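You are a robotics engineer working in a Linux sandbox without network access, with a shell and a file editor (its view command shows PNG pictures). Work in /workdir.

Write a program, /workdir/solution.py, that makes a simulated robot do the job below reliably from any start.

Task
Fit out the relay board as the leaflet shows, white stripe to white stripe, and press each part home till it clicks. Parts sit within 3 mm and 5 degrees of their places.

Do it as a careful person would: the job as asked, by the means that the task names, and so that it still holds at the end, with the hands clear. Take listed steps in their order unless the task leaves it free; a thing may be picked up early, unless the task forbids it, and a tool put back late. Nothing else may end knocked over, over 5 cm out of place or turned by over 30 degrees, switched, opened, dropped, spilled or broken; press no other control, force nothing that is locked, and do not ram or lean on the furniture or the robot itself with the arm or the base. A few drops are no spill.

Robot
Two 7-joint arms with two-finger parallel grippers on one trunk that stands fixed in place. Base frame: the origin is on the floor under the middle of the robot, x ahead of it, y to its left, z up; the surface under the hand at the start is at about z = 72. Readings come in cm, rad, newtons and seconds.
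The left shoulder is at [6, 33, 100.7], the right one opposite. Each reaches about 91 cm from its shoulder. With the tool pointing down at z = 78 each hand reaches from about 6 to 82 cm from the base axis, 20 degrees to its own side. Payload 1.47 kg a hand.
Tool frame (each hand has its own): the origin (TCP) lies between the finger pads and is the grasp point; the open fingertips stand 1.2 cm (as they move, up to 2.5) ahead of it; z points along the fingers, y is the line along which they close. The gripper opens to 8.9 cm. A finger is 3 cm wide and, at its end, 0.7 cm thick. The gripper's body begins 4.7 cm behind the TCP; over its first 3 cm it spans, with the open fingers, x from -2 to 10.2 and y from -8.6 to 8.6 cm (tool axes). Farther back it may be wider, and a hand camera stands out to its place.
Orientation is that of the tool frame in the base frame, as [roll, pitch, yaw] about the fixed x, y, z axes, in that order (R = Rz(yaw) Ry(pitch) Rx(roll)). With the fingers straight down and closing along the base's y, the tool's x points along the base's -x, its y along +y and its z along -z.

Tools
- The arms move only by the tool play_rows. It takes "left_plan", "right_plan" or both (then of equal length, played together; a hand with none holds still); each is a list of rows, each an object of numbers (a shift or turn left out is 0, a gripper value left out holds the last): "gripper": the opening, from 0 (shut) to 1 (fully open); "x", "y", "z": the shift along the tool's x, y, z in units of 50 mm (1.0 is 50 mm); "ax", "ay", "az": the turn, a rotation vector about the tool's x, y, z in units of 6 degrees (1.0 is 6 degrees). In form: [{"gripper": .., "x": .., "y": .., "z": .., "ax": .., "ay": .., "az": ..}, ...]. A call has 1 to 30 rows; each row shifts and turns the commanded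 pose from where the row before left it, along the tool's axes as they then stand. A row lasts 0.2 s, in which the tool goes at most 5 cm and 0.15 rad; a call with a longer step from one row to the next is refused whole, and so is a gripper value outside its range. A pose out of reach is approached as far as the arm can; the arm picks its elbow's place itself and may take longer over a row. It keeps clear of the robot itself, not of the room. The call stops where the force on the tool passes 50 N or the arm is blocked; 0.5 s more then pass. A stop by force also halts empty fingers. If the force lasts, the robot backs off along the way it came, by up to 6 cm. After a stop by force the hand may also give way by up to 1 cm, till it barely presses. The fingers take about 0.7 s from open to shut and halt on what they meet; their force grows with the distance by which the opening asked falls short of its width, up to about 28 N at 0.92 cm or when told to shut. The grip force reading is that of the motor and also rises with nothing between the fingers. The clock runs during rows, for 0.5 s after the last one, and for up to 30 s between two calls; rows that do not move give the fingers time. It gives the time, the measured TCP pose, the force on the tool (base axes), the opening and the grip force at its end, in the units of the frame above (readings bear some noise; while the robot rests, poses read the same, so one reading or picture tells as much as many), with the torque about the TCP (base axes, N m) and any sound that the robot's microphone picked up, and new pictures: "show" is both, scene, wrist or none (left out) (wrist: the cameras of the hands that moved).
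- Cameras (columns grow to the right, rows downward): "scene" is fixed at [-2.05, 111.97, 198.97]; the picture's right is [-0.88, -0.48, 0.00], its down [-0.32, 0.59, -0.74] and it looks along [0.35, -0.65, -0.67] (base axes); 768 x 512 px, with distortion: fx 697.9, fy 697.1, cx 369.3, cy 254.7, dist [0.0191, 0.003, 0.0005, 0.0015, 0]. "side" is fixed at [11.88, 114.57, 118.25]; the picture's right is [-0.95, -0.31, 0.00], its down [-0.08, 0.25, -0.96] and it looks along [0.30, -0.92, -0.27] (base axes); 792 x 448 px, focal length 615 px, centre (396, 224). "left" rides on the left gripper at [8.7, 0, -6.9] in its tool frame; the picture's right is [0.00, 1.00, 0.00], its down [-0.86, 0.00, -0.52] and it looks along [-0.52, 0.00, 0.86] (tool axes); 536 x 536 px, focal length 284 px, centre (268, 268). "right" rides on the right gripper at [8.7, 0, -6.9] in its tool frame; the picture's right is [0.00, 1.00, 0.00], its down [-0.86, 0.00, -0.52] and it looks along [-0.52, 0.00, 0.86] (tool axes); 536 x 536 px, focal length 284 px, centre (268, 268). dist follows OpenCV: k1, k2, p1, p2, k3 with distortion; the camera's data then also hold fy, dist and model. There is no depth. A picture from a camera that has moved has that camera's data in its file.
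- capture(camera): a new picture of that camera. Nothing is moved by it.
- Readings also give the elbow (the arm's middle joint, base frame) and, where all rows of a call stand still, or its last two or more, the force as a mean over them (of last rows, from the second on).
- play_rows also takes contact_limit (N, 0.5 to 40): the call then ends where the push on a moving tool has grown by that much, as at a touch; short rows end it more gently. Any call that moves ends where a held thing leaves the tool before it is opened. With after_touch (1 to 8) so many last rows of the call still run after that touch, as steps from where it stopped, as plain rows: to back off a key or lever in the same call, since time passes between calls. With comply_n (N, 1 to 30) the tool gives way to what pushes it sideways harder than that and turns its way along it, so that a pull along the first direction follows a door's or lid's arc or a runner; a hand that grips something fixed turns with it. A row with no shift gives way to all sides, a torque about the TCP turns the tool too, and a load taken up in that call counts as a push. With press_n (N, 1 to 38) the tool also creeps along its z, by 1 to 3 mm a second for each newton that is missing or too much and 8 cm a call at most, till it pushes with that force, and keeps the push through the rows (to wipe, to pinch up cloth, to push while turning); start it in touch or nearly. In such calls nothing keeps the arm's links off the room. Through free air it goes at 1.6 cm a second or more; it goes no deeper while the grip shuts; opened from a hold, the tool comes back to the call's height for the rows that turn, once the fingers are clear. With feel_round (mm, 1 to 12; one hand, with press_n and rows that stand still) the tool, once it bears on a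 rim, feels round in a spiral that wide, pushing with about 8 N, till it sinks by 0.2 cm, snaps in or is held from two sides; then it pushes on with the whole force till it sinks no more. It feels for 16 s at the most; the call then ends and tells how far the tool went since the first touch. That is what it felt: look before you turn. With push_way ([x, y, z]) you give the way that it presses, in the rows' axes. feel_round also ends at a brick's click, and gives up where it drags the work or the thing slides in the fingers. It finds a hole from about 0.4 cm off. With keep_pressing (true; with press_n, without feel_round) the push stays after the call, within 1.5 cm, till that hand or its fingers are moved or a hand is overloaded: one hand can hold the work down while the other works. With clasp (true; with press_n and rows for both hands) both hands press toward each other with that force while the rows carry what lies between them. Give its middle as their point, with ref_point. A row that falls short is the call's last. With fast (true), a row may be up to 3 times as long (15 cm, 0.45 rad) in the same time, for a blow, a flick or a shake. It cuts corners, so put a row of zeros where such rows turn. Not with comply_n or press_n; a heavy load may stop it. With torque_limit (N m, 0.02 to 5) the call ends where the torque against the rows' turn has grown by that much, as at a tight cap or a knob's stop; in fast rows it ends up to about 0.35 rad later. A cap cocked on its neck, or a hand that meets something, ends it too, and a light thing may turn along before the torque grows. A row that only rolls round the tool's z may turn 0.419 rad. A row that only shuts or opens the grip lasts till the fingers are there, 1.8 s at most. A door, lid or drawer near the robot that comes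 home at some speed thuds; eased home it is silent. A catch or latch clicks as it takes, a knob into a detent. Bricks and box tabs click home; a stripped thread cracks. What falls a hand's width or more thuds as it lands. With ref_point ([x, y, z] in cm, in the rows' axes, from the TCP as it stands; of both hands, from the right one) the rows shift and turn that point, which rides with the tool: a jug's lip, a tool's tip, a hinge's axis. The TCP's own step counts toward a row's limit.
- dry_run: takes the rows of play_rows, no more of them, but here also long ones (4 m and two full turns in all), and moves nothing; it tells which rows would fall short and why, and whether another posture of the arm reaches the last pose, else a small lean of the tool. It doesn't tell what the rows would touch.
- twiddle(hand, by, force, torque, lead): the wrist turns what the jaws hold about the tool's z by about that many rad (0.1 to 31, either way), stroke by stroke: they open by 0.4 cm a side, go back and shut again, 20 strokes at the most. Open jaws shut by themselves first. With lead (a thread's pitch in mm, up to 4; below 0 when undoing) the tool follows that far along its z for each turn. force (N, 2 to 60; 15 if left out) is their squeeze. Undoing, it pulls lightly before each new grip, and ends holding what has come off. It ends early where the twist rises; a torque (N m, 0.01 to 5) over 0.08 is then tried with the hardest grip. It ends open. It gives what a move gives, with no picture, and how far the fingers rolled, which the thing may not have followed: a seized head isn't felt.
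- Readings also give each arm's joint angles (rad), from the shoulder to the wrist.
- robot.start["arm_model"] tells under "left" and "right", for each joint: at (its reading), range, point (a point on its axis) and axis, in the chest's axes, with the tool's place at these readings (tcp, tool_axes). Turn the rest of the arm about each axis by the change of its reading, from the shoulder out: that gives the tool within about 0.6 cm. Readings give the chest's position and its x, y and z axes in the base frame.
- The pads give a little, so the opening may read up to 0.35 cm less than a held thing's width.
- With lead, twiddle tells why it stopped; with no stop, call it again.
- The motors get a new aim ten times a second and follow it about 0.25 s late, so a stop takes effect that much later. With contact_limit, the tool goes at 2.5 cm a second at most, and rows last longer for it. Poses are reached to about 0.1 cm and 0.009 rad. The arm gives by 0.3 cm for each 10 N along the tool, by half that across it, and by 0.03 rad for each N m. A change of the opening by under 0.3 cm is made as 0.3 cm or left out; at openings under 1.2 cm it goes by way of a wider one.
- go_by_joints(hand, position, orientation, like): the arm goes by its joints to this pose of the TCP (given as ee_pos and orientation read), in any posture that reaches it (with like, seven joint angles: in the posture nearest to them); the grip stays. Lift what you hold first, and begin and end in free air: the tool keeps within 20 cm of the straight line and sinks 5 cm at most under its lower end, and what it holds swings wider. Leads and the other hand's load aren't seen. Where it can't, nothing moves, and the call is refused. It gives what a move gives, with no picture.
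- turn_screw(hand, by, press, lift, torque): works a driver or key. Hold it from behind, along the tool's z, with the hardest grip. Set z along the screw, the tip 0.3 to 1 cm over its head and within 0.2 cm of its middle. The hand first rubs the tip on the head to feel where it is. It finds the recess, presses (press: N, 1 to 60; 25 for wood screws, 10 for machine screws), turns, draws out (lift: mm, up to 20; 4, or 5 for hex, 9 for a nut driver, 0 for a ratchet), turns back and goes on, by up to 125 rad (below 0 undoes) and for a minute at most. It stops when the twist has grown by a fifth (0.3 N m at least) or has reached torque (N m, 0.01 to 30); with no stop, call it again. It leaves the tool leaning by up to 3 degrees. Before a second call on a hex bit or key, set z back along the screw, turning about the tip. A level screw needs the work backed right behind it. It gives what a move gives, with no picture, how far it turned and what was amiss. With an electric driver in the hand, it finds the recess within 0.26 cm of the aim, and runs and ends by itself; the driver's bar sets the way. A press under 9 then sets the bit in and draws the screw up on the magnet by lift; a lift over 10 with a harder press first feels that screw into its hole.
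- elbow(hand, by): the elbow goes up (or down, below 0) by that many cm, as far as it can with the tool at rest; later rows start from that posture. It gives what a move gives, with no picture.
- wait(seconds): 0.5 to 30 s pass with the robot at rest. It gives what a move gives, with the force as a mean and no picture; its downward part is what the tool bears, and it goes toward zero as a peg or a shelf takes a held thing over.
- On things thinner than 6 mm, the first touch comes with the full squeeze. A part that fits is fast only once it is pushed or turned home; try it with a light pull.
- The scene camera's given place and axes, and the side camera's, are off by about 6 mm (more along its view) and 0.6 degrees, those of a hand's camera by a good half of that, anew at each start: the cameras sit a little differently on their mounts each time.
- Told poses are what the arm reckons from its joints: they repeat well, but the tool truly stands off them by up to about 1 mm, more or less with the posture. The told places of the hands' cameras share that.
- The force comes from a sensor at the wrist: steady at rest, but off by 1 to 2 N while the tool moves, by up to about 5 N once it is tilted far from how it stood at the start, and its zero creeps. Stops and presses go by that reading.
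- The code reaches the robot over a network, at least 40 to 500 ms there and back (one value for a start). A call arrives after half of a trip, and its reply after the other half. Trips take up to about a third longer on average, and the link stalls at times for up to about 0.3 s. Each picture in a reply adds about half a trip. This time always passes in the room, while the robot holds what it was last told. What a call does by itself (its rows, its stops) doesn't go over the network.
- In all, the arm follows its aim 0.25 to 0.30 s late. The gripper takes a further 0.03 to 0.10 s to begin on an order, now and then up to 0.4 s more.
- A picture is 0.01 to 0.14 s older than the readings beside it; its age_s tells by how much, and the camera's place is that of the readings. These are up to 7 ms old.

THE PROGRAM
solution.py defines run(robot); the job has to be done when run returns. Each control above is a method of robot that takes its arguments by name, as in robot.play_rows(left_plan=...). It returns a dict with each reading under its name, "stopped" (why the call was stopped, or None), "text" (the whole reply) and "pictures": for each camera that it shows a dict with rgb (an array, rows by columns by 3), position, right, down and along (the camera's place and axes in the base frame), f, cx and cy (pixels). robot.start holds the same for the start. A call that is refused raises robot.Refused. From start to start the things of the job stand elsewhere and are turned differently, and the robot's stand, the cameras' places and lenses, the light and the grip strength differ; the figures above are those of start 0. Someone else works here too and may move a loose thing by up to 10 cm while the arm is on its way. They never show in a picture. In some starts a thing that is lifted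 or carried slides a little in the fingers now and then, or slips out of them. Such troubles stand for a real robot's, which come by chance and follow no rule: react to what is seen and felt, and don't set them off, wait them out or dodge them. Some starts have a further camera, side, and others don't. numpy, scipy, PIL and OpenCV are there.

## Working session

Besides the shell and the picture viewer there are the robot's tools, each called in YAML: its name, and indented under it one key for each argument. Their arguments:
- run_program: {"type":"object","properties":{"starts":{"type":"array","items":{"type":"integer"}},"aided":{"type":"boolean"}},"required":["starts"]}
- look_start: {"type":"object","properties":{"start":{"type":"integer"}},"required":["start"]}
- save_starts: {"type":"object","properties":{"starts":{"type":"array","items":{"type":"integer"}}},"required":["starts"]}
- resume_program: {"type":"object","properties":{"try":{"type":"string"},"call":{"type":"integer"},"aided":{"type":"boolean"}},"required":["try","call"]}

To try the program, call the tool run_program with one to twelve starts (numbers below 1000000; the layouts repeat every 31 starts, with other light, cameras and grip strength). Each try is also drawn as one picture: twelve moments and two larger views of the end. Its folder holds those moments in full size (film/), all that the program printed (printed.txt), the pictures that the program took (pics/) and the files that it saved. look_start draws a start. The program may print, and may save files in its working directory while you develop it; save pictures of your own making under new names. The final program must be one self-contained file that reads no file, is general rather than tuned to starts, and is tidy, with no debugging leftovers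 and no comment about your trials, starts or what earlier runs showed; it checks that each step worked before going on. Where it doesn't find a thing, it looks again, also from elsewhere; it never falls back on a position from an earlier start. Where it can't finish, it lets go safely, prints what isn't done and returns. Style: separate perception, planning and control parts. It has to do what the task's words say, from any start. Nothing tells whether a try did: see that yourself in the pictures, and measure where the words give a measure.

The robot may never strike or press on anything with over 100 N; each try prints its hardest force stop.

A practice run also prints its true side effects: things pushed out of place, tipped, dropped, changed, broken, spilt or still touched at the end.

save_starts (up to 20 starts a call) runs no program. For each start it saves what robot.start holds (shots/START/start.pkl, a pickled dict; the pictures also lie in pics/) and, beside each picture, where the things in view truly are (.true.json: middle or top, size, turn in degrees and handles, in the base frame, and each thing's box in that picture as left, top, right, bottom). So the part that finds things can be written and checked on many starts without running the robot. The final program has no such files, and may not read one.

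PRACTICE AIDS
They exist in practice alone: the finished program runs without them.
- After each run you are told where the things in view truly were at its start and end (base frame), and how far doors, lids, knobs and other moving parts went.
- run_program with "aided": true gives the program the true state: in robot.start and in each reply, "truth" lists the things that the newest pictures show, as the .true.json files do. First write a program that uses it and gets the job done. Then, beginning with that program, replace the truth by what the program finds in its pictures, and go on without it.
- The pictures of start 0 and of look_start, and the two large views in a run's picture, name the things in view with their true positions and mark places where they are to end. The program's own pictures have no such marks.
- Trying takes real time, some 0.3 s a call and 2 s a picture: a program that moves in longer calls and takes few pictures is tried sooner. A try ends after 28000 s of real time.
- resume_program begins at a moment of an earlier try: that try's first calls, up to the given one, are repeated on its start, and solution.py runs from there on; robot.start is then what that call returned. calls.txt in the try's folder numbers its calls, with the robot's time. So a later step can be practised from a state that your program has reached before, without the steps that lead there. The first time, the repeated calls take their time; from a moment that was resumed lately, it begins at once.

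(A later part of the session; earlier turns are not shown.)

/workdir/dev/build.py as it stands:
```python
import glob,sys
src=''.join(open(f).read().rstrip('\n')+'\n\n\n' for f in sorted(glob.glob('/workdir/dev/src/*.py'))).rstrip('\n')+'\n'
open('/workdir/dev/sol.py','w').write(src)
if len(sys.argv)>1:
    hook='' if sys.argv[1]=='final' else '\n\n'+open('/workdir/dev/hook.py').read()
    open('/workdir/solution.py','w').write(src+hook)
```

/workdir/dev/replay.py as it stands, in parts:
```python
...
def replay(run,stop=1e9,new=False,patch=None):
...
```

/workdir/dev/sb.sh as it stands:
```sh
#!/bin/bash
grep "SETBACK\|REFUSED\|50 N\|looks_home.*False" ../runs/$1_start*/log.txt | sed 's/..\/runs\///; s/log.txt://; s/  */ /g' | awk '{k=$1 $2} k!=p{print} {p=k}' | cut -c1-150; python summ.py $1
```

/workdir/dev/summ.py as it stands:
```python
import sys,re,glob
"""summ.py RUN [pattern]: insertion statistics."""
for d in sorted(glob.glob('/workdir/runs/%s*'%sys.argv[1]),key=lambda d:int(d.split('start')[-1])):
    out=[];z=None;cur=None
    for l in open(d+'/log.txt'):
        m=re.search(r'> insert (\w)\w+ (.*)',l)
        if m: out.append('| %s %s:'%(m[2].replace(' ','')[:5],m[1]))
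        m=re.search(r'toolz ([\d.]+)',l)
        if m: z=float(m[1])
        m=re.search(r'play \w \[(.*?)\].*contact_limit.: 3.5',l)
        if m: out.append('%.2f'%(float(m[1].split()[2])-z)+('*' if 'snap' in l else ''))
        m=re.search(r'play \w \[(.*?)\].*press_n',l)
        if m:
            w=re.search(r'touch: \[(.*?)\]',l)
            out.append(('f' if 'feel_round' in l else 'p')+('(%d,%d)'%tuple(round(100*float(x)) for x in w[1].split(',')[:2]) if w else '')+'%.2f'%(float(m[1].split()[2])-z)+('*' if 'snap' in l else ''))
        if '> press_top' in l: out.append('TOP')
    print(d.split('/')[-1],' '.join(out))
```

View /workdir/dev/a.png

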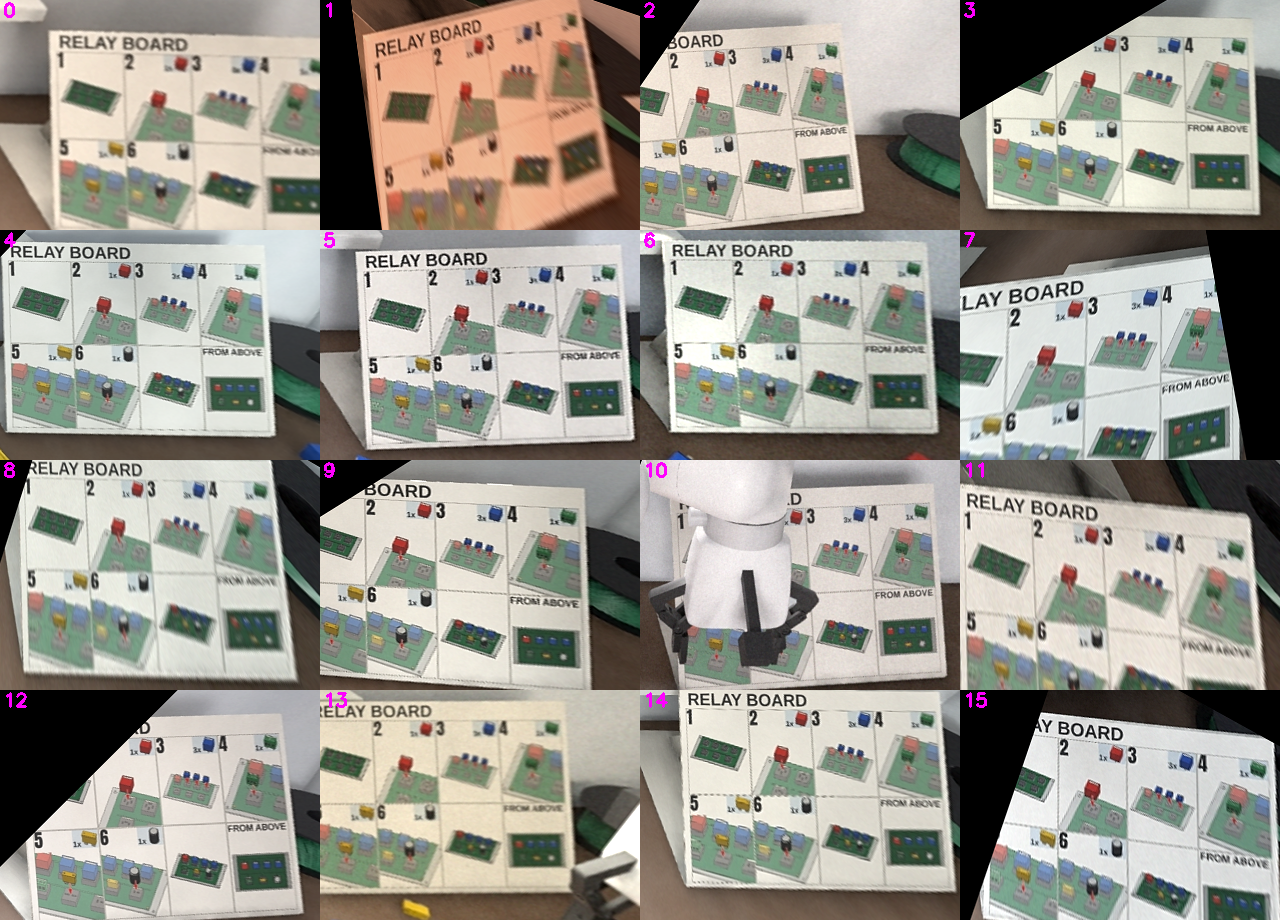

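View /workdir/dev/b.png

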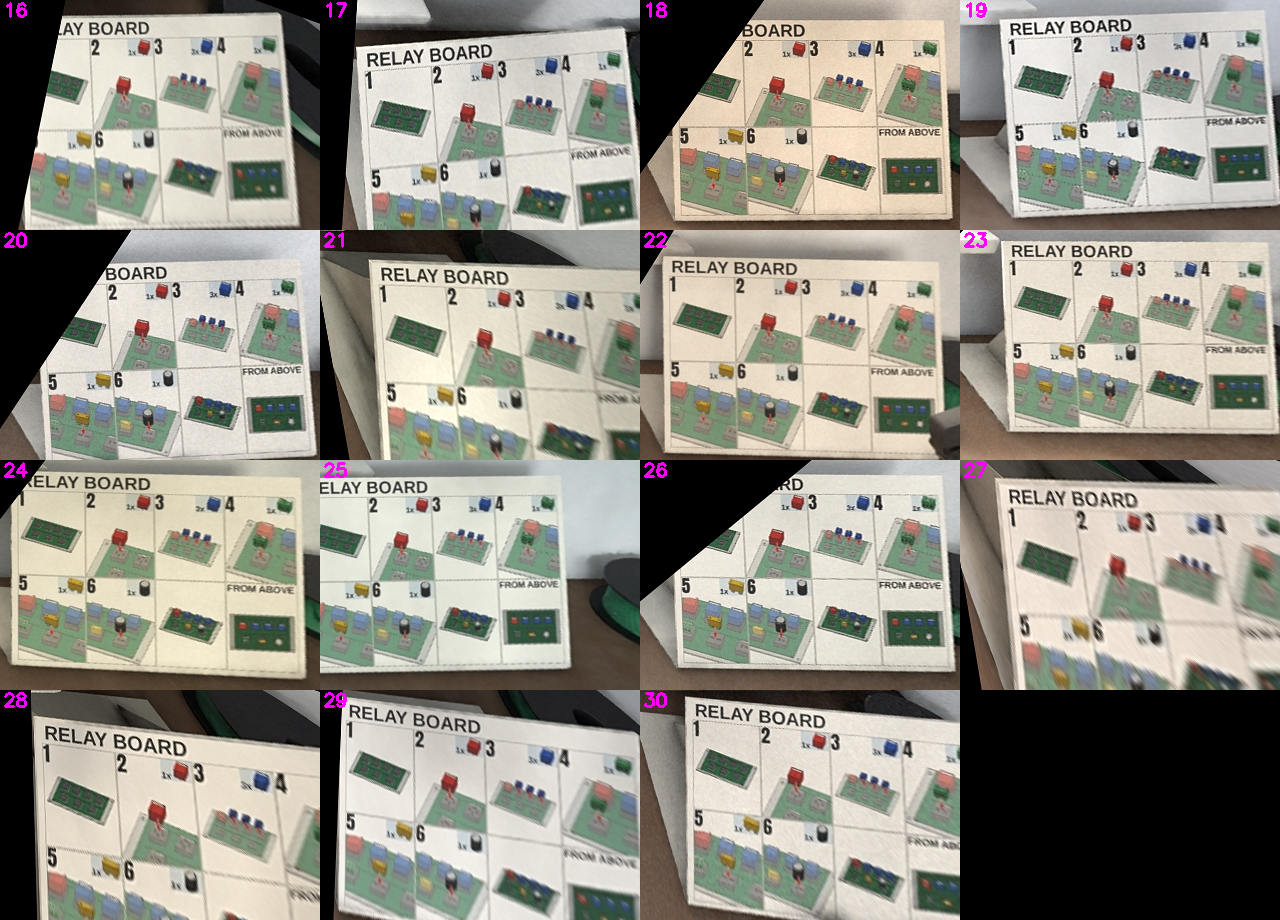

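run_program:
  starts: [38,43,48,51,52,31,33,46,35,40,44,49]
  aided: true

```text
start 38: the program ran to its end; ended at 757 s after 327 calls; force stops 0; side effects: none; picture: runs/022_start38/film.png
truly, at the start (base frame, cm): red relay middle [48.8, -20.1, 73.4], turned 23.0 degrees; blue relay middle [49.8, 15.3, 73.4], turned -132.0 degrees; blue relay middle [52.4, -10.1, 73.7], turned 180.0 degrees; blue relay middle [60.4, -30.3, 73.9], turned -90.0 degrees; terminal block middle [69.0, 15.7, 72.7], turned 118.0 degrees; yellow fuse middle [53.5, -3.6, 72.9], turned -72.0 degrees; large capacitor middle [43.2, -22.2, 73.5], turned -82.0 degrees; right parts holder middle [58.0, -39.5, 72.8], turned -90.0 degrees; left parts holder middle [58.0, 5.5, 72.8], turned -90.0 degrees; new coil middle [56.5, 27.5, 74.5], turned -65.0 degrees
truly, at the end (base frame, cm): red relay middle [64.5, -8.9, 75.5], turned -90.0 degrees; blue relay middle [64.5, -25.1, 75.5], turned -90.0 degrees; blue relay middle [64.5, -14.3, 75.5], turned -90.0 degrees; blue relay middle [64.5, -19.7, 75.5], turned -90.0 degrees; terminal block middle [57.9, -10.2, 75.2], turned -90.0 degrees; yellow fuse middle [57.9, -17.0, 75.2], turned -90.0 degrees; large capacitor middle [57.9, -23.8, 76.1], turned -90.0 degrees; new coil middle [56.5, 27.5, 74.5], turned -65.0 degrees; right parts holder middle [58.0, -39.5, 72.8], turned -90.0 degrees; left parts holder middle [58.0, 5.5, 72.8], turned -90.0 degrees
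4700 uF: the capacitor doesn't look home in 4700 uF
All parts are pressed home.

start 43: the program ran to its end; ended at 810 s after 329 calls; force stops 0; side effects: none; picture: runs/022_start43/film.png
truly, at the start (base frame, cm): red relay middle [68.9, -15.2, 73.8], turned -69.0 degrees; blue relay middle [42.7, 19.9, 73.4], turned -91.0 degrees; blue relay middle [43.8, 6.1, 73.4], turned -114.0 degrees; blue relay middle [56.4, 2.6, 73.4], turned 75.0 degrees; terminal block middle [50.3, 19.1, 72.7], turned -9.0 degrees; yellow fuse middle [51.0, 13.3, 72.5], turned -32.0 degrees; large capacitor middle [50.1, -6.8, 73.5], turned 94.0 degrees; left parts holder middle [63.0, 20.5, 72.8], turned -90.0 degrees; new coil middle [61.5, 42.5, 74.5], turned -65.0 degrees; right parts holder middle [63.0, -24.5, 72.8], turned -90.0 degrees; leaflet middle [87.2, 2.5, 85.3], turned -87.0 degrees
truly, at the end (base frame, cm): red relay middle [69.5, 6.1, 75.5], turned -90.0 degrees; blue relay middle [69.5, -10.1, 75.5], turned -90.0 degrees; blue relay middle [69.4, 0.7, 75.5], turned -90.0 degrees; blue relay middle [69.5, -4.7, 75.5], turned -91.0 degrees; terminal block middle [62.9, 4.8, 75.2], turned -91.0 degrees; yellow fuse middle [62.9, -2.0, 75.2], turned -90.0 degrees; large capacitor middle [62.9, -8.8, 76.1], turned -90.0 degrees; new coil middle [61.5, 42.5, 74.5], turned -65.0 degrees; right parts holder middle [63.0, -24.5, 72.8], turned -90.0 degrees; left parts holder middle [63.0, 20.5, 72.8], turned -90.0 degrees; star knob middle [61.2, 65.0, 80.3], turned -90.0 degrees
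MAIN: the red relay slipped out of the left hand
COIL 3: the blue relay can't be made out in the hand
All parts are pressed home.

start 48: the program ran to its end; ended at 703 s after 281 calls; force stops 0; side effects: none; picture: runs/022_start48/film.png
truly, at the start (base frame, cm): red relay middle [76.8, -18.6, 73.4], turned -15.0 degrees; blue relay middle [70.6, 25.3, 73.4], turned 85.0 degrees; blue relay middle [46.6, 3.5, 73.4], turned -114.0 degrees; blue relay middle [72.6, -28.0, 73.4], turned 166.0 degrees; terminal block middle [46.2, 12.1, 72.7], turned 109.0 degrees; yellow fuse middle [49.0, -8.7, 72.5], turned -105.0 degrees; large capacitor middle [47.8, -15.3, 73.5], turned -106.0 degrees; left parts holder middle [58.0, 20.5, 72.8], turned -90.0 degrees; right parts holder middle [58.0, -24.5, 72.8], turned -90.0 degrees; new coil middle [56.5, 42.5, 74.5], turned -65.0 degrees
truly, at the end (base frame, cm): red relay middle [64.5, 6.1, 75.5], turned -90.0 degrees; blue relay middle [64.5, -10.1, 75.5], turned -90.0 degrees; blue relay middle [64.5, 0.7, 75.5], turned -89.0 degrees; blue relay middle [64.4, -4.7, 75.5], turned -90.0 degrees; terminal block middle [57.9, 4.8, 75.2], turned -90.0 degrees; yellow fuse middle [57.9, -2.0, 75.2], turned 90.0 degrees; large capacitor middle [57.9, -8.8, 76.1], turned -90.0 degrees; new coil middle [56.5, 42.5, 74.5], turned -65.0 degrees; right parts holder middle [58.0, -24.5, 72.8], turned -90.0 degrees; left parts holder middle [58.0, 20.5, 72.8], turned -90.0 degrees
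All parts are pressed home.

start 51: the program ran to its end; ended at 687 s after 297 calls; force stops 0; side effects: none; picture: runs/022_start51/film.png
truly, at the start (base frame, cm): red relay middle [42.7, -45.0, 73.4], turned 180.0 degrees; blue relay middle [70.6, 8.9, 73.4], turned -60.0 degrees; blue relay middle [70.8, -3.0, 73.6], turned -3.0 degrees; blue relay middle [59.2, -25.3, 73.9], turned -90.0 degrees; terminal block middle [39.4, -11.4, 72.7], turned 179.0 degrees; yellow fuse middle [45.5, -21.8, 72.5], turned 17.0 degrees; large capacitor middle [44.6, -37.0, 73.5], turned -107.0 degrees; left parts holder middle [58.0, 10.5, 72.8], turned -90.0 degrees; right parts holder middle [58.0, -34.5, 72.8], turned -90.0 degrees; new coil middle [56.5, 32.5, 74.5], turned -65.0 degrees; leaflet middle [86.2, -3.1, 85.3], turned -86.0 degrees
truly, at the end (base frame, cm): red relay middle [64.6, -3.9, 75.5], turned -90.0 degrees; blue relay middle [64.5, -14.7, 75.5], turned -89.0 degrees; blue relay middle [64.5, -9.3, 75.5], turned -90.0 degrees; blue relay middle [64.5, -20.1, 75.5], turned -90.0 degrees; terminal block middle [57.9, -5.2, 75.2], turned -91.0 degrees; yellow fuse middle [57.9, -12.0, 75.2], turned -90.0 degrees; large capacitor middle [57.9, -18.8, 76.1], turned -91.0 degrees; new coil middle [56.5, 32.5, 74.5], turned -65.0 degrees; right parts holder middle [58.0, -34.5, 72.8], turned -90.0 degrees; left parts holder middle [58.0, 10.5, 72.8], turned -90.0 degrees
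All parts are pressed home.

start 52: the simulator could not run this start; take another

start 31: the program ran to its end; ended at 867 s after 337 calls; force stops 0; side effects: none; picture: runs/022_start31/film.png
truly, at the start (base frame, cm): red relay middle [63.4, -36.6, 73.4], turned -24.0 degrees; blue relay middle [51.3, 32.4, 73.4], turned 69.0 degrees; blue relay middle [42.6, 10.5, 73.4], turned -76.0 degrees; blue relay middle [43.8, -24.5, 73.4], turned -148.0 degrees; terminal block middle [51.6, 17.5, 72.7], turned -21.0 degrees; yellow fuse middle [46.9, 5.2, 72.5], turned -64.0 degrees; large capacitor middle [75.1, -30.3, 73.5], turned -149.0 degrees; left parts holder middle [63.0, 20.5, 72.8], turned -90.0 degrees; right parts holder middle [63.0, -24.5, 72.8], turned -90.0 degrees; leaflet middle [87.8, -2.3, 85.3], turned -92.0 degrees; new coil middle [61.5, 42.5, 74.5], turned -65.0 degrees
truly, at the end (base frame, cm): red relay middle [69.5, 6.1, 75.5], turned -90.0 degrees; blue relay middle [69.5, -4.7, 75.5], turned -90.0 degrees; blue relay middle [69.6, 0.7, 75.5], turned -90.0 degrees; blue relay middle [69.5, -10.1, 75.5], turned -90.0 degrees; terminal block middle [62.9, 4.8, 75.2], turned -90.0 degrees; yellow fuse middle [62.9, -2.0, 75.2], turned -90.0 degrees; large capacitor middle [62.9, -8.8, 76.1], turned -90.0 degrees; new coil middle [61.5, 42.5, 74.5], turned -65.0 degrees; right parts holder middle [63.0, -24.5, 72.8], turned -90.0 degrees; left parts holder middle [63.0, 20.5, 72.8], turned -90.0 degrees; star knob middle [61.2, 65.0, 80.3], turned -90.0 degrees
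COIL 2: the blue relay has moved
4700 uF: there is no way to pass the capacitor on
All parts are pressed home.

start 33: the program ran to its end; ended at 640 s after 292 calls; force stops 0; side effects: none; picture: runs/022_start33/film.png
truly, at the start (base frame, cm): red relay middle [47.2, -12.8, 73.4], turned 57.0 degrees; blue relay middle [51.1, 11.1, 73.4], turned 27.0 degrees; blue relay middle [71.2, -14.6, 73.9], turned -90.0 degrees; blue relay middle [52.1, 3.5, 73.4], turned -149.0 degrees; terminal block middle [53.4, -3.2, 72.7], turned -37.0 degrees; yellow fuse middle [73.1, 34.2, 72.5], turned -157.0 degrees; large capacitor middle [44.3, -5.3, 73.5], turned 141.0 degrees; right parts holder middle [63.0, -24.5, 72.8], turned -90.0 degrees; left parts holder middle [63.0, 20.5, 72.8], turned -90.0 degrees
truly, at the end (base frame, cm): red relay middle [69.5, 6.1, 75.5], turned -90.0 degrees; blue relay middle [69.5, -4.7, 75.5], turned -90.0 degrees; blue relay middle [69.5, -10.1, 75.5], turned -90.0 degrees; blue relay middle [69.5, 0.7, 75.5], turned -90.0 degrees; terminal block middle [62.9, 4.8, 75.2], turned -90.0 degrees; yellow fuse middle [62.9, -2.0, 75.2], turned 90.0 degrees; large capacitor middle [62.9, -8.8, 76.1], turned -91.0 degrees; new coil middle [61.5, 42.5, 74.5], turned -65.0 degrees; right parts holder middle [63.0, -24.5, 72.8], turned -90.0 degrees; left parts holder middle [63.0, 20.5, 72.8], turned -90.0 degrees; star knob middle [61.2, 65.0, 80.3], turned -90.0 degrees
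4700 uF: the capacitor has moved
All parts are pressed home.

start 46: the program ran to its end; ended at 889 s after 402 calls; force stops 0; side effects: none; picture: runs/022_start46/film.png
truly, at the start (base frame, cm): red relay middle [54.7, -36.8, 73.4], turned -163.0 degrees; blue relay middle [50.3, 6.8, 73.4], turned 165.0 degrees; blue relay middle [56.9, 1.0, 73.4], turned 173.0 degrees; blue relay middle [53.1, -8.8, 73.4], turned -13.0 degrees; terminal block middle [53.2, 24.9, 72.7], turned 176.0 degrees; yellow fuse middle [75.7, 14.8, 72.5], turned -127.0 degrees; large capacitor middle [77.8, -17.0, 73.5], turned -39.0 degrees; right parts holder middle [63.0, -24.5, 72.8], turned -90.0 degrees; left parts holder middle [63.0, 20.5, 72.8], turned -90.0 degrees; new coil middle [61.5, 42.5, 74.5], turned -65.0 degrees
truly, at the end (base frame, cm): red relay middle [69.6, 6.1, 75.5], turned -90.0 degrees; blue relay middle [69.5, -10.1, 75.5], turned -90.0 degrees; blue relay middle [69.5, 0.7, 75.5], turned -90.0 degrees; blue relay middle [69.5, -4.7, 75.5], turned -90.0 degrees; terminal block middle [62.9, 4.8, 75.2], turned -90.0 degrees; yellow fuse middle [62.9, -2.0, 75.2], turned 90.0 degrees; large capacitor middle [62.9, -8.8, 76.1], turned -90.0 degrees; new coil middle [61.5, 42.5, 74.5], turned -65.0 degrees; right parts holder middle [63.0, -24.5, 72.8], turned -90.0 degrees; left parts holder middle [63.0, 20.5, 72.8], turned -90.0 degrees; star knob middle [61.2, 65.0, 80.3], turned -90.0 degrees
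MAIN: the red relay slipped out of the right hand
24 V IN: the terminal block slipped out of the left hand
24 V IN: the terminal block slipped out of the right hand
4700 uF: the capacitor slipped out of the right hand
4700 uF: the capacitor isn't where it was
4700 uF: the capacitor slipped out of the left hand
COIL 2: the blue relay doesn't look home
All parts are pressed home.

start 35: the simulator could not run this start; take another

start 40: the program ran to its end; ended at 683 s after 300 calls; force stops 0; side effects: none; picture: runs/022_start40/film.png
truly, at the start (base frame, cm): red relay middle [71.4, -38.6, 73.4], turned -158.0 degrees; blue relay middle [47.5, 11.1, 73.4], turned -121.0 degrees; blue relay middle [46.2, 32.5, 73.4], turned 109.0 degrees; blue relay middle [52.5, -3.5, 73.4], turned -168.0 degrees; terminal block middle [49.5, 2.2, 72.7], turned 172.0 degrees; yellow fuse middle [66.4, 10.6, 73.0], turned 179.0 degrees; large capacitor middle [70.3, -14.9, 73.9], turned -177.0 degrees; right parts holder middle [63.0, -24.5, 72.8], turned -90.0 degrees; left parts holder middle [63.0, 20.5, 72.8], turned -90.0 degrees; new coil middle [61.5, 42.5, 74.5], turned -65.0 degrees
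truly, at the end (base frame, cm): red relay middle [69.5, 6.1, 75.5], turned -90.0 degrees; blue relay middle [69.5, 0.7, 75.5], turned -90.0 degrees; blue relay middle [69.5, -4.8, 75.5], turned -90.0 degrees; blue relay middle [69.5, -10.0, 75.5], turned -90.0 degrees; terminal block middle [62.9, 4.8, 75.2], turned -90.0 degrees; yellow fuse middle [62.9, -1.9, 75.2], turned -90.0 degrees; large capacitor middle [62.9, -8.8, 76.1], turned -90.0 degrees; new coil middle [61.5, 42.5, 74.5], turned -65.0 degrees; right parts holder middle [63.0, -24.5, 72.8], turned -90.0 degrees; left parts holder middle [63.0, 20.5, 72.8], turned -90.0 degrees; star knob middle [61.2, 65.0, 80.3], turned -90.0 degrees
COIL 1: the blue relay slipped out of the right hand
All parts are pressed home.

start 44: the program ran to its end; ended at 789 s after 307 calls; force stops 0; side effects: none; picture: runs/022_start44/film.png
truly, at the start (base frame, cm): red relay middle [43.6, -28.2, 73.4], turned 71.0 degrees; blue relay middle [67.6, 17.7, 73.4], turned 76.0 degrees; blue relay middle [44.7, 21.9, 73.4], turned -31.0 degrees; blue relay middle [69.6, -34.1, 73.4], turned -130.0 degrees; terminal block middle [40.6, 7.4, 72.7], turned -77.0 degrees; yellow fuse middle [74.0, 2.6, 72.5], turned -126.0 degrees; large capacitor middle [47.0, -7.4, 73.5], turned -107.0 degrees; right parts holder middle [58.0, -34.5, 72.8], turned -90.0 degrees; left parts holder middle [58.0, 10.5, 72.8], turned -90.0 degrees; new coil middle [56.5, 32.5, 74.5], turned -65.0 degrees; filament spool middle [87.5, -47.5, 75.2], turned -90.0 degrees; leaflet middle [86.9, -4.4, 85.3], turned -90.0 degrees
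truly, at the end (base frame, cm): red relay middle [64.6, -3.9, 75.5], turned -90.0 degrees; blue relay middle [64.5, -14.7, 75.5], turned -90.0 degrees; blue relay middle [64.5, -20.0, 75.5], turned -90.0 degrees; blue relay middle [64.4, -9.3, 75.5], turned -90.0 degrees; terminal block middle [57.9, -5.2, 75.2], turned -90.0 degrees; yellow fuse middle [57.9, -12.0, 75.2], turned -90.0 degrees; large capacitor middle [57.9, -18.8, 76.1], turned -91.0 degrees; new coil middle [56.5, 32.5, 74.5], turned -65.0 degrees; right parts holder middle [58.0, -34.5, 72.8], turned -90.0 degrees; star knob middle [56.2, 55.0, 80.3], turned -90.0 degrees; coil clamp middle [61.5, 55.0, 79.9], turned -90.0 degrees; left parts holder middle [58.0, 10.5, 72.8], turned -90.0 degrees
FUSE: the fuse didn't click into FUSE
4700 uF: the capacitor doesn't look home in 4700 uF
All parts are pressed home.

start 49: the simulator could not run this start; take another
```

```bash
cd /workdir/dev; ls ../runs | grep 022; ls -la ../runs/022_start52 ../runs/022_start35 2>&1 | head -20; ./sb.sh 022; df -h /workdir | tail -1; du -sh ../runs
```

```text
022_start31
022_start33
022_start35
022_start38
022_start40
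022_start43
022_start44
022_start46
022_start48
022_start49
022_start51
022_start52
../runs/022_start35:
total 136
drwxr-xr-x  4 agent agent   4096 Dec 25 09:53 .
drwxr-xr-x 68 agent agent   4096 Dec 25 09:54 ..
drwxr-xr-x  2 agent agent   4096 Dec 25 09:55 .link
-rw-r--r--  1 agent agent   2500 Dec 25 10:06 log.txt
drwxr-xr-x  2 agent agent   4096 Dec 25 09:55 pics
-rw-r--r--  1 agent agent      0 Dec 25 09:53 printed.txt
-rw-r--r--  1 agent agent 115631 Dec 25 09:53 solution.py

../runs/022_start52:
total 136
drwxr-xr-x  4 agent agent   4096 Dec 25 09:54 .
drwxr-xr-x 68 agent agent   4096 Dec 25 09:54 ..
drwxr-xr-x  2 agent agent   4096 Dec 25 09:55 .link
-rw-r--r--  1 agent agent   1725 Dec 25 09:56 log.txt
drwxr-xr-x  2 agent agent   4096 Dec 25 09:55 pics
-rw-r--r--  1 agent agent      0 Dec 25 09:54 printed.txt
-rw-r--r--  1 agent agent 115631 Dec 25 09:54 solution.py
022_start31/110 273.0 < SETBACK pick the blue relay has moved
022_start31/286 730.6 < SETBACK present there is no way to pass the capacitor on
022_start33/155 331.6 REFUSED go_by_joints it found no way there; nothing moved
022_start33/240 509.7 < SETBACK pick the capacitor has moved
022_start38/290 672.1 REFUSED go_by_joints it found no way there; nothing moved
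022_start38/300 690.8 looks_home 4700 uF False
022_start40/ 82 216.3 < SETBACK pick the blue relay slipped out of the right hand
022_start43/ 58 147.8 < SETBACK insert the red relay slipped out of the left hand
022_start43/190 466.8 < SETBACK line_up the blue relay can't be made out in the hand
022_start44/235 596.2 < SETBACK insert the fuse didn't click into FUSE
022_start44/270 690.1 REFUSED go_by_joints it found no way there; nothing moved
022_start44/280 711.8 looks_home 4700 uF False
022_start46/ 48 97.0 < SETBACK pick the red relay slipped out of the right hand
022_start46/200 415.8 < SETBACK present the terminal block slipped out of the left hand
022_start46/219 457.7 < SETBACK present the terminal block slipped out of the right hand
022_start46/299 641.6 < SETBACK pick the capacitor slipped out of the right hand
022_start46/327 715.2 < SETBACK inspect the capacitor isn't where it was
022_start46/339 745.6 < SETBACK present the capacitor slipped out of the left hand
022_start46/389 857.4 looks_home COIL 2 False
022_start51/274 635.8 REFUSED go_by_joints it found no way there; nothing moved
022_start31 | MAIN l: 0.83 f(0,2)0.06* | COIL1 l: 0.86 f(12,2)0.03* | COIL2 r: 0.78 f(-5,3)-0.20* | COIL3 l: 0.94 f(3,5)0.08* | 24VIN l: 0.10 f(-11,-3)-0.08* | FUSE l: 0.87 f(6,-3)0.00* | 4700u r: 0.95 f(1,0)0.06*
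022_start33 | MAIN l: 0.80 f(-24,0)0.01* | COIL1 l: 0.80 f(-2,2)0.01* | COIL2 r: 0.81 f(-1,3)0.02* | COIL3 l: 0.92 f(2,1)0.08* | 24VIN l: 1.07 f(-10,0)0.08* | FUSE r: 0.88 f(11,0)0.00* | 4700u r: 0.88 f(4,2)-0.01*
022_start35 
022_start38 | MAIN r: 0.88 f(-1,4)0.13* | COIL1 r: 1.29 f(0,4)0.28* | COIL2 r: 0.93 f(8,7)0.16* | COIL3 r: 1.21 f(2,28)0.09* | 24VIN r: 0.15 f(-14,-11)-0.01* | FUSE r: 1.04 f(9,1)0.03* | 4700u r: 0.97 f(2,-1)0.06* TOP p1.32 p1.32
022_start40 | MAIN l: 0.75 f(-8,-1)-0.09* | COIL1 l: 0.66 f(2,-1)-0.07* | COIL2 r: 0.76 f(-14,-23)0.04* | COIL3 r: 0.90 f(6,4)0.09* | 24VIN l: 1.16 f(-11,5)0.10* | FUSE r: 0.89 f(6,-1)0.03* | 4700u l: 1.12 f(2,-4)0.06*
022_start43 | MAIN l: | MAIN l: 0.90 f(2,-2)0.08* | COIL1 l: 0.76 f(-23,5)0.03* | COIL2 r: 0.79 f(-2,7)-0.03* | COIL3 r: | COIL3 r: 0.73 f(1,-2)-0.02* | 24VIN r: 0.18 f(1,-5)0.16 p0.04* | FUSE l: 0.75 f(4,2)-0.05* | 4700u r: 1.08 f(2,0)0.13*
022_start44 | MAIN l: 0.82 f(4,0)0.02* | COIL1 l: 0.79 f(-26,1)0.04* | COIL2 r: 1.13 f(8,17)0.04* | COIL3 r: 1.10 f(3,0)0.15* | 24VIN l: 0.23 f(-12,-3)0.06* | FUSE r: 1.23 f(4,3)0.48 p0.25 TOP p0.75* | 4700u r: 0.88 f(1,2)0.02* TOP p1.44 p1.43
022_start46 | MAIN l: 1.05 f(6,-3)-0.01* | COIL1 l: 1.05 f(1,1)0.11* | COIL2 r: 0.76 f(-13,-15)0.02* | COIL3 r: 0.73 f(3,3)-0.06* | 24VIN l: 1.07 f(-12,-3)0.06* | FUSE r: 0.81 f(5,-1)-0.07* | 4700u r: 0.92 f(-2,1)0.01* TOP p0.41 p0.41
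022_start48 | MAIN l: 0.93 f(-2,0)-0.03* | COIL1 r: 0.74 f(3,-12)-0.02* | COIL2 l: 1.04 f(-21,5)0.16* | COIL3 r: 0.87 f(-4,16)0.03* | 24VIN l: 0.22 f(-13,2)0.05* | FUSE l: 0.78 f(10,0)-0.11* | 4700u r: 0.88 f(3,-1)-0.03*
022_start49 
022_start51 | MAIN l: 0.63 f(3,4)-0.10* | COIL1 l: 0.81 f(-6,-9)-0.05* | COIL2 r: 0.80 f(-4,3)0.35 p-0.28* | COIL3 r: 0.76 f(5,0)0.02* | 24VIN r: 0.58 f(-14,-2)0.09* | FUSE l: 0.97 f(1,0)0.02* | 4700u l: 0.89 f(1,-8)0.00*
022_start52 
/dev/vda        252G  5.8G   76G   8% /
3.5G	../runs
```

```bash
cd /workdir/dev; tail -5 ../runs/022_start52/log.txt | cut -c1-200; echo; tail -5 ../runs/022_start35/log.txt| cut -c1-200; echo; tail -5 ../runs/022_start49/log.txt| cut -c1-200; ls -la ../runs/022_start52/.link ../runs/022_start49; free -m
```

```text
 31   71.1   . go_b r [ 63.86 -35.1   99.77] F [-0. -0.  0.] w 8.87 dq 0.01  
 33   78.2   . go_b r [ 66.3  -30.58  97.86] F [-0. -0.  0.] w 8.87 dq 0.06  
 35   81.3   . go_b r [ 46.27 -11.15  94.05] F [-0. -0.  0.] w 8.87 dq 0.18  
 36   81.3     anyhow red relay 3v [ 71.98 -20.87  73.72] sup 0.75 merit 1.99 True err [ 0.12 -0.07 -0.04] dyaw 77 tilt 93.6 (true 93)
 36   81.3     anyhow blue relay 3v [ 52.35 -15.62  73.36] sup 0.68 merit 1.69 True err [ 0.08  0.03 -0.04] dyaw -1 tilt 90.0 (true 90)

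 36   78.0     anyhow fuse 3v [73.79 25.99 72.5 ] sup 0.80 merit 1.88 True err [ 0.07  0.02 -0.03] dyaw 91 tilt 86.6 (true 86)
 36   78.0     anyhow capacitor 3v [ 52.31 -40.37  73.51] sup 0.75 merit 1.42 True err [-0.04  0.02 -0.  ] dyaw -179 tilt 88.8 (true 90)
 36   78.0 < survey  cpu 65.6
 36   78.0 > fit red relay MAIN
 36   78.0   > pick red relay@[ 52.17 -14.6   73.64] 

 35   73.8   . go_b r [41.04 -6.09 94.09] F [-1.  0.  0.] w 8.88 dq 0.00  
 36   73.8     anyhow red relay 3v [ 59.2  -15.26  73.77] sup 0.81 merit 2.16 True err [-0.06 -0.06 -0.03] dyaw 68 tilt 90.1 (true 90)
 36   73.8     anyhow blue relay 3v [45.9   4.4  73.33] sup 0.69 merit 2.09 True err [-0.05 -0.04 -0.08] dyaw -1 tilt 89.2 (true 90)
 36   73.8     anyhow blue relay 3v [ 62.36 -35.46  73.39] sup 0.82 merit 2.31 True err [-0.05 -0.09  0.  ] dyaw -1 tilt 91.5 (true 90)
 36   73.8     anyhow blue relay 3v [39.64 12.1  73.38] sup 0.75 merit 2.55 True err [-0.09 -0.01 -0.02] dyaw 0 tilt 89.4 (true 90)
../runs/022_start49:
total 136
drwxr-xr-x  4 agent agent   4096 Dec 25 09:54 .
drwxr-xr-x 68 agent agent   4096 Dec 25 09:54 ..
drwxr-xr-x  2 agent agent   4096 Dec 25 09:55 .link
-rw-r--r--  1 agent agent   1993 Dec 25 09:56 log.txt
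drwxr-xr-x  2 agent agent   4096 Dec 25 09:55 pics
-rw-r--r--  1 agent agent      0 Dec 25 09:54 printed.txt
-rw-r--r--  1 agent agent 115631 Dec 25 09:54 solution.py

../runs/022_start52/.link:
total 308
drwxr-xr-x 2 agent agent 4096 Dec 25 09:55 .
drwxr-xr-x 4 agent agent 4096 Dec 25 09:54 ..
-rw-r--r-- 1 agent agent 4514 Jan  1  1970 answer0
-rw-r--r-- 1 agent agent 2886 Jan  1  1970 answer1
-rw-r--r-- 1 agent agent 2894 Jan  1  1970 answer10
-rw-r--r-- 1 agent agent 1583 Jan  1  1970 answer11
-rw-r--r-- 1 agent agent 2902 Jan  1  1970 answer12
-rw-r--r-- 1 agent agent 1451 Jan  1  1970 answer13
-rw-r--r-- 1 agent agent 3290 Jan  1  1970 answer14
-rw-r--r-- 1 agent agent 1847 Jan  1  1970 answer15
-rw-r--r-- 1 agent agent 3022 Jan  1  1970 answer16
-rw-r--r-- 1 agent agent 1583 Jan  1  1970 answer17
-rw-r--r-- 1 agent agent 2758 Jan  1  1970 answer18
-rw-r--r-- 1 agent agent 1321 Jan  1  1970 answer19
-rw-r--r-- 1 agent agent 2904 Jan  1  1970 answer2
-rw-r--r-- 1 agent agent 2764 Jan  1  1970 answer20
-rw-r--r-- 1 agent agent 2878 Jan  1  1970 answer21
-rw-r--r-- 1 agent agent 1455 Jan  1  1970 answer22
-rw-r--r-- 1 agent agent 2886 Jan  1  1970 answer23
-rw-r--r-- 1 agent agent 1585 Jan  1  1970 answer24
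-rw-r--r-- 1 agent agent 3161 Jan  1  1970 answer25
-rw-r--r-- 1 agent agent 1594 Jan  1  1970 answer26
-rw-r--r-- 1 agent agent 3033 Jan  1  1970 answer27
-rw-r--r-- 1 agent agent 1594 Jan  1  1970 answer28
-rw-r--r-- 1 agent agent 2796 Jan  1  1970 answer29
-rw-r--r-- 1 agent agent 1453 Jan  1  1970 answer3
-rw-r--r-- 1 agent agent 1323 Jan  1  1970 answer30
-rw-r--r-- 1 agent agent 3055 Jan  1  1970 answer31
-rw-r--r-- 1 agent agent 1594 Jan  1  1970 answer32
-rw-r--r-- 1 agent agent 3029 Jan  1  1970 answer33
-rw-r--r-- 1 agent agent 1594 Jan  1  1970 answer34
-rw-r--r-- 1 agent agent 2762 Jan  1  1970 answer35
-rw-r--r-- 1 agent agent 1453 Jan  1  1970 answer36
-rw-r--r-- 1 agent agent 2902 Jan  1  1970 answer4
-rw-r--r-- 1 agent agent 1453 Jan  1  1970 answer5
-rw-r--r-- 1 agent agent 2888 Jan  1  1970 answer6
-rw-r--r-- 1 agent agent 1453 Jan  1  1970 answer7
-rw-r--r-- 1 agent agent 2892 Jan  1  1970 answer8
-rw-r--r-- 1 agent agent 1453 Jan  1  1970 answer9
-rw-r--r-- 1 agent agent  316 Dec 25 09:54 call1
-rw-r--r-- 1 agent agent  353 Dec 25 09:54 call10
-rw-r--r-- 1 agent agent   62 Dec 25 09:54 call11
-rw-r--r-- 1 agent agent  325 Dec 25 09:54 call12
-rw-r--r-- 1 agent agent   62 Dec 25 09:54 call13
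-rw-r--r-- 1 agent agent  324 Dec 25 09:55 call14
-rw-r--r-- 1 agent agent   62 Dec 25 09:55 call15
-rw-r--r-- 1 agent agent  347 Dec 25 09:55 call16
-rw-r--r-- 1 agent agent   62 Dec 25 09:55 call17
-rw-r--r-- 1 agent agent  320 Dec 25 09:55 call18
-rw-r--r-- 1 agent agent   62 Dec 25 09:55 call19
-rw-r--r-- 1 agent agent  350 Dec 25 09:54 call2
-rw-r--r-- 1 agent agent  281 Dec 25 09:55 call20
-rw-r--r-- 1 agent agent  356 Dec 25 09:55 call21
-rw-r--r-- 1 agent agent   63 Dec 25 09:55 call22
-rw-r--r-- 1 agent agent  353 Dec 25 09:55 call23
-rw-r--r-- 1 agent agent   63 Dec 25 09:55 call24
-rw-r--r-- 1 agent agent  353 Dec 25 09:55 call25
-rw-r--r-- 1 agent agent   63 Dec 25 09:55 call26
-rw-r--r-- 1 agent agent  350 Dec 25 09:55 call27
-rw-r--r-- 1 agent agent   63 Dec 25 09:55 call28
-rw-r--r-- 1 agent agent  325 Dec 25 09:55 call29
-rw-r--r-- 1 agent agent   62 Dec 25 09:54 call3
-rw-r--r-- 1 agent agent   63 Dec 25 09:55 call30
-rw-r--r-- 1 agent agent  322 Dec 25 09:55 call31
-rw-r--r-- 1 agent agent   63 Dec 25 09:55 call32
-rw-r--r-- 1 agent agent  358 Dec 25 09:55 call33
-rw-r--r-- 1 agent agent   63 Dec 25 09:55 call34
-rw-r--r-- 1 agent agent  361 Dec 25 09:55 call35
-rw-r--r-- 1 agent agent   63 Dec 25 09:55 call36
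-rw-r--r-- 1 agent agent  366 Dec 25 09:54 call4
-rw-r--r-- 1 agent agent   62 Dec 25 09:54 call5
-rw-r--r-- 1 agent agent  365 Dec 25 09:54 call6
-rw-r--r-- 1 agent agent   62 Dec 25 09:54 call7
-rw-r--r-- 1 agent agent  349 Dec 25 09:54 call8
-rw-r--r-- 1 agent agent   62 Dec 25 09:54 call9
-rw-r--r-- 1 agent agent    5 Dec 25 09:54 pid
-rw-r--r-- 1 agent agent    0 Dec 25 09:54 up
               total        used        free      shared  buff/cache   available
Mem:            3984         370        3106          13         736        3614
Swap:              0           0           0
```

```bash
cd /workdir/dev; cat > prof.py <<'EOF'
import sys,cProfile,pstats,resource,time
from replay import *
pr=cProfile.Profile();t=time.time();c=time.process_time();pr.enable()
m,fr=replay(sys.argv[1],int(sys.argv[2]),new=len(sys.argv)>3)
pr.disable();print('wall',time.time()-t,'cpu',time.process_time()-c,'rss',resource.getrusage(0).ru_maxrss/1024)
s=pstats.Stats(pr);s.sort_stats('cumtime').print_stats('m:',45);s.sort_stats('tottime').print_stats(14)
EOF
python prof.py 022_start48 1000 | cut -c1-130 | grep -v '^$'; nproc; python -c "import numpy;numpy.show_config()" | grep -i "name\|threads" | head; env | grep -i thread
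```

```text
All parts are pressed home.
wall 42.327086448669434 cpu 42.545419269 rss 406.7734375
         23339741 function calls (23321105 primitive calls) in 42.296 seconds
   Ordered by: cumulative time
   List reduced from 2536 to 247 due to restriction <'m:'>
   List reduced from 247 to 45 due to restriction <45>
   ncalls  tottime  percall  cumtime  percall filename:lineno(function)
        1    0.000    0.000   41.859   41.859 m:2339(run)
        1    0.000    0.000   41.822   41.822 m:2186(run)
    52/10    0.002    0.000   41.809    4.181 m:2281(g)
        2    0.000    0.000   22.040   11.020 m:2173(fit_rest)
        7    0.000    0.000   22.039    3.148 m:2145(fit)
        7    0.000    0.000   22.039    3.148 m:2120(attempt)
        1    0.004    0.004   19.194   19.194 m:1847(survey)
        1    0.007    0.007   13.510   13.510 m:1114(find_parts)
       36    0.001    0.000   12.246    0.340 m:2298(g)
        7    0.001    0.000   11.960    1.709 m:1923(pick)
       14    0.004    0.000    8.901    0.636 m:938(anyhow)
      539    0.152    0.000    8.709    0.016 m:531(fit_edges)
      260    0.079    0.000    8.307    0.032 m:152(climb)
      143    1.209    0.008    8.280    0.058 m:743(__init__)
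        7    0.001    0.000    6.468    0.924 m:1893(inspect)
   154600    1.965    0.000    6.457    0.000 m:102(cast)
      335    0.001    0.000    6.236    0.019 m:837(fit_part)
     1022    0.010    0.000    6.192    0.006 m:914(score)
     1122    1.407    0.001    6.168    0.005 m:797(score)
       14    0.000    0.000    5.822    0.416 m:1142(check_parts)
      100    0.004    0.000    5.712    0.057 m:918(polish)
     5119    0.398    0.000    5.580    0.001 m:111(hidden)
       42    0.281    0.007    5.409    0.129 m:1515(passes)
        7    0.001    0.000    5.215    0.745 m:1996(pass_on)
       28    0.011    0.000    4.805    0.172 m:1542(picks)
     2138    0.027    0.000    4.640    0.002 m:831(visible_outline)
     1536    0.241    0.000    4.470    0.003 m:133(clearance)
       14    0.000    0.000    4.385    0.313 m:2310(_sl)
       14    0.001    0.000    4.346    0.310 m:1912(sight_load)
   121848    0.749    0.000    4.125    0.000 m:89(box_distance)
     1445    0.002    0.000    3.879    0.003 m:838(<lambda>)
       14    0.002    0.000    3.504    0.250 m:958(pinched)
        3    0.029    0.010    3.502    1.167 m:651(calibrate)
     3114    0.671    0.000    3.161    0.001 m:771(read)
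       22    0.000    0.000    3.150    0.143 m:933(near)
     2379    0.116    0.000    3.019    0.001 m:510(edge_equations)
      400    0.007    0.000    2.933    0.007 m:1296(taking_grasp)
       36    0.001    0.000    2.926    0.081 m:619(sight_board)
   341085    0.877    0.000    2.888    0.000 m:58(inverse)
   553494    1.215    0.000    2.861    0.000 m:34(frame)
   305141    2.329    0.000    2.630    0.000 m:63(carry)
     2367    0.418    0.000    2.563    0.001 m:490(find_edges)
      512    0.028    0.000    2.552    0.005 m:1406(reach)
     1419    0.004    0.000    2.549    0.002 m:1304(<genexpr>)
        7    0.005    0.001    2.482    0.355 m:1497(insertions)
         23339741 function calls (23321105 primitive calls) in 42.296 seconds
   Ordered by: internal time
   List reduced from 2536 to 14 due to restriction <14>
   ncalls  tottime  percall  cumtime  percall filename:lineno(function)
   985589    7.772    0.000    7.772    0.000 {method 'reduce' of 'numpy.ufunc' objects}
   305141    2.329    0.000    2.630    0.000 m:63(carry)
   154600    1.965    0.000    6.457    0.000 m:102(cast)
    32572    1.687    0.000    1.687    0.000 {method 'nonzero' of 'numpy.ndarray' objects}
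    19090    1.542    0.000    1.542    0.000 m:433(pixels)
     1122    1.407    0.001    6.168    0.005 m:797(score)
   553494    1.215    0.000    2.861    0.000 m:34(frame)
      143    1.209    0.008    8.280    0.058 m:743(__init__)
     5874    1.002    0.000    1.002    0.000 {method 'at' of 'numpy.ufunc' objects}
     7705    0.937    0.000    0.937    0.000 {remap}
   341085    0.877    0.000    2.888    0.000 m:58(inverse)
   121848    0.749    0.000    4.125    0.000 m:89(box_distance)
     3114    0.671    0.000    3.161    0.001 m:771(read)
2
      "name": "gcc",
      "name": "cython",
      "name": "gcc",
      "name": "scipy-openblas",
      "openblas configuration": "OpenBLAS 0.3.30  USE64BITINT DYNAMIC_ARCH NO_AFFINITY Haswell MAX_THREADS=64",
      "name": "scipy-openblas",
      "openblas configuration": "OpenBLAS 0.3.30  USE64BITINT DYNAMIC_ARCH NO_AFFINITY Haswell MAX_THREADS=64",
numpy/__config__.py:155: UserWarning: Install `pyyaml` for better output
  warnings.warn("Install `pyyaml` for better output", stacklevel=1)
```

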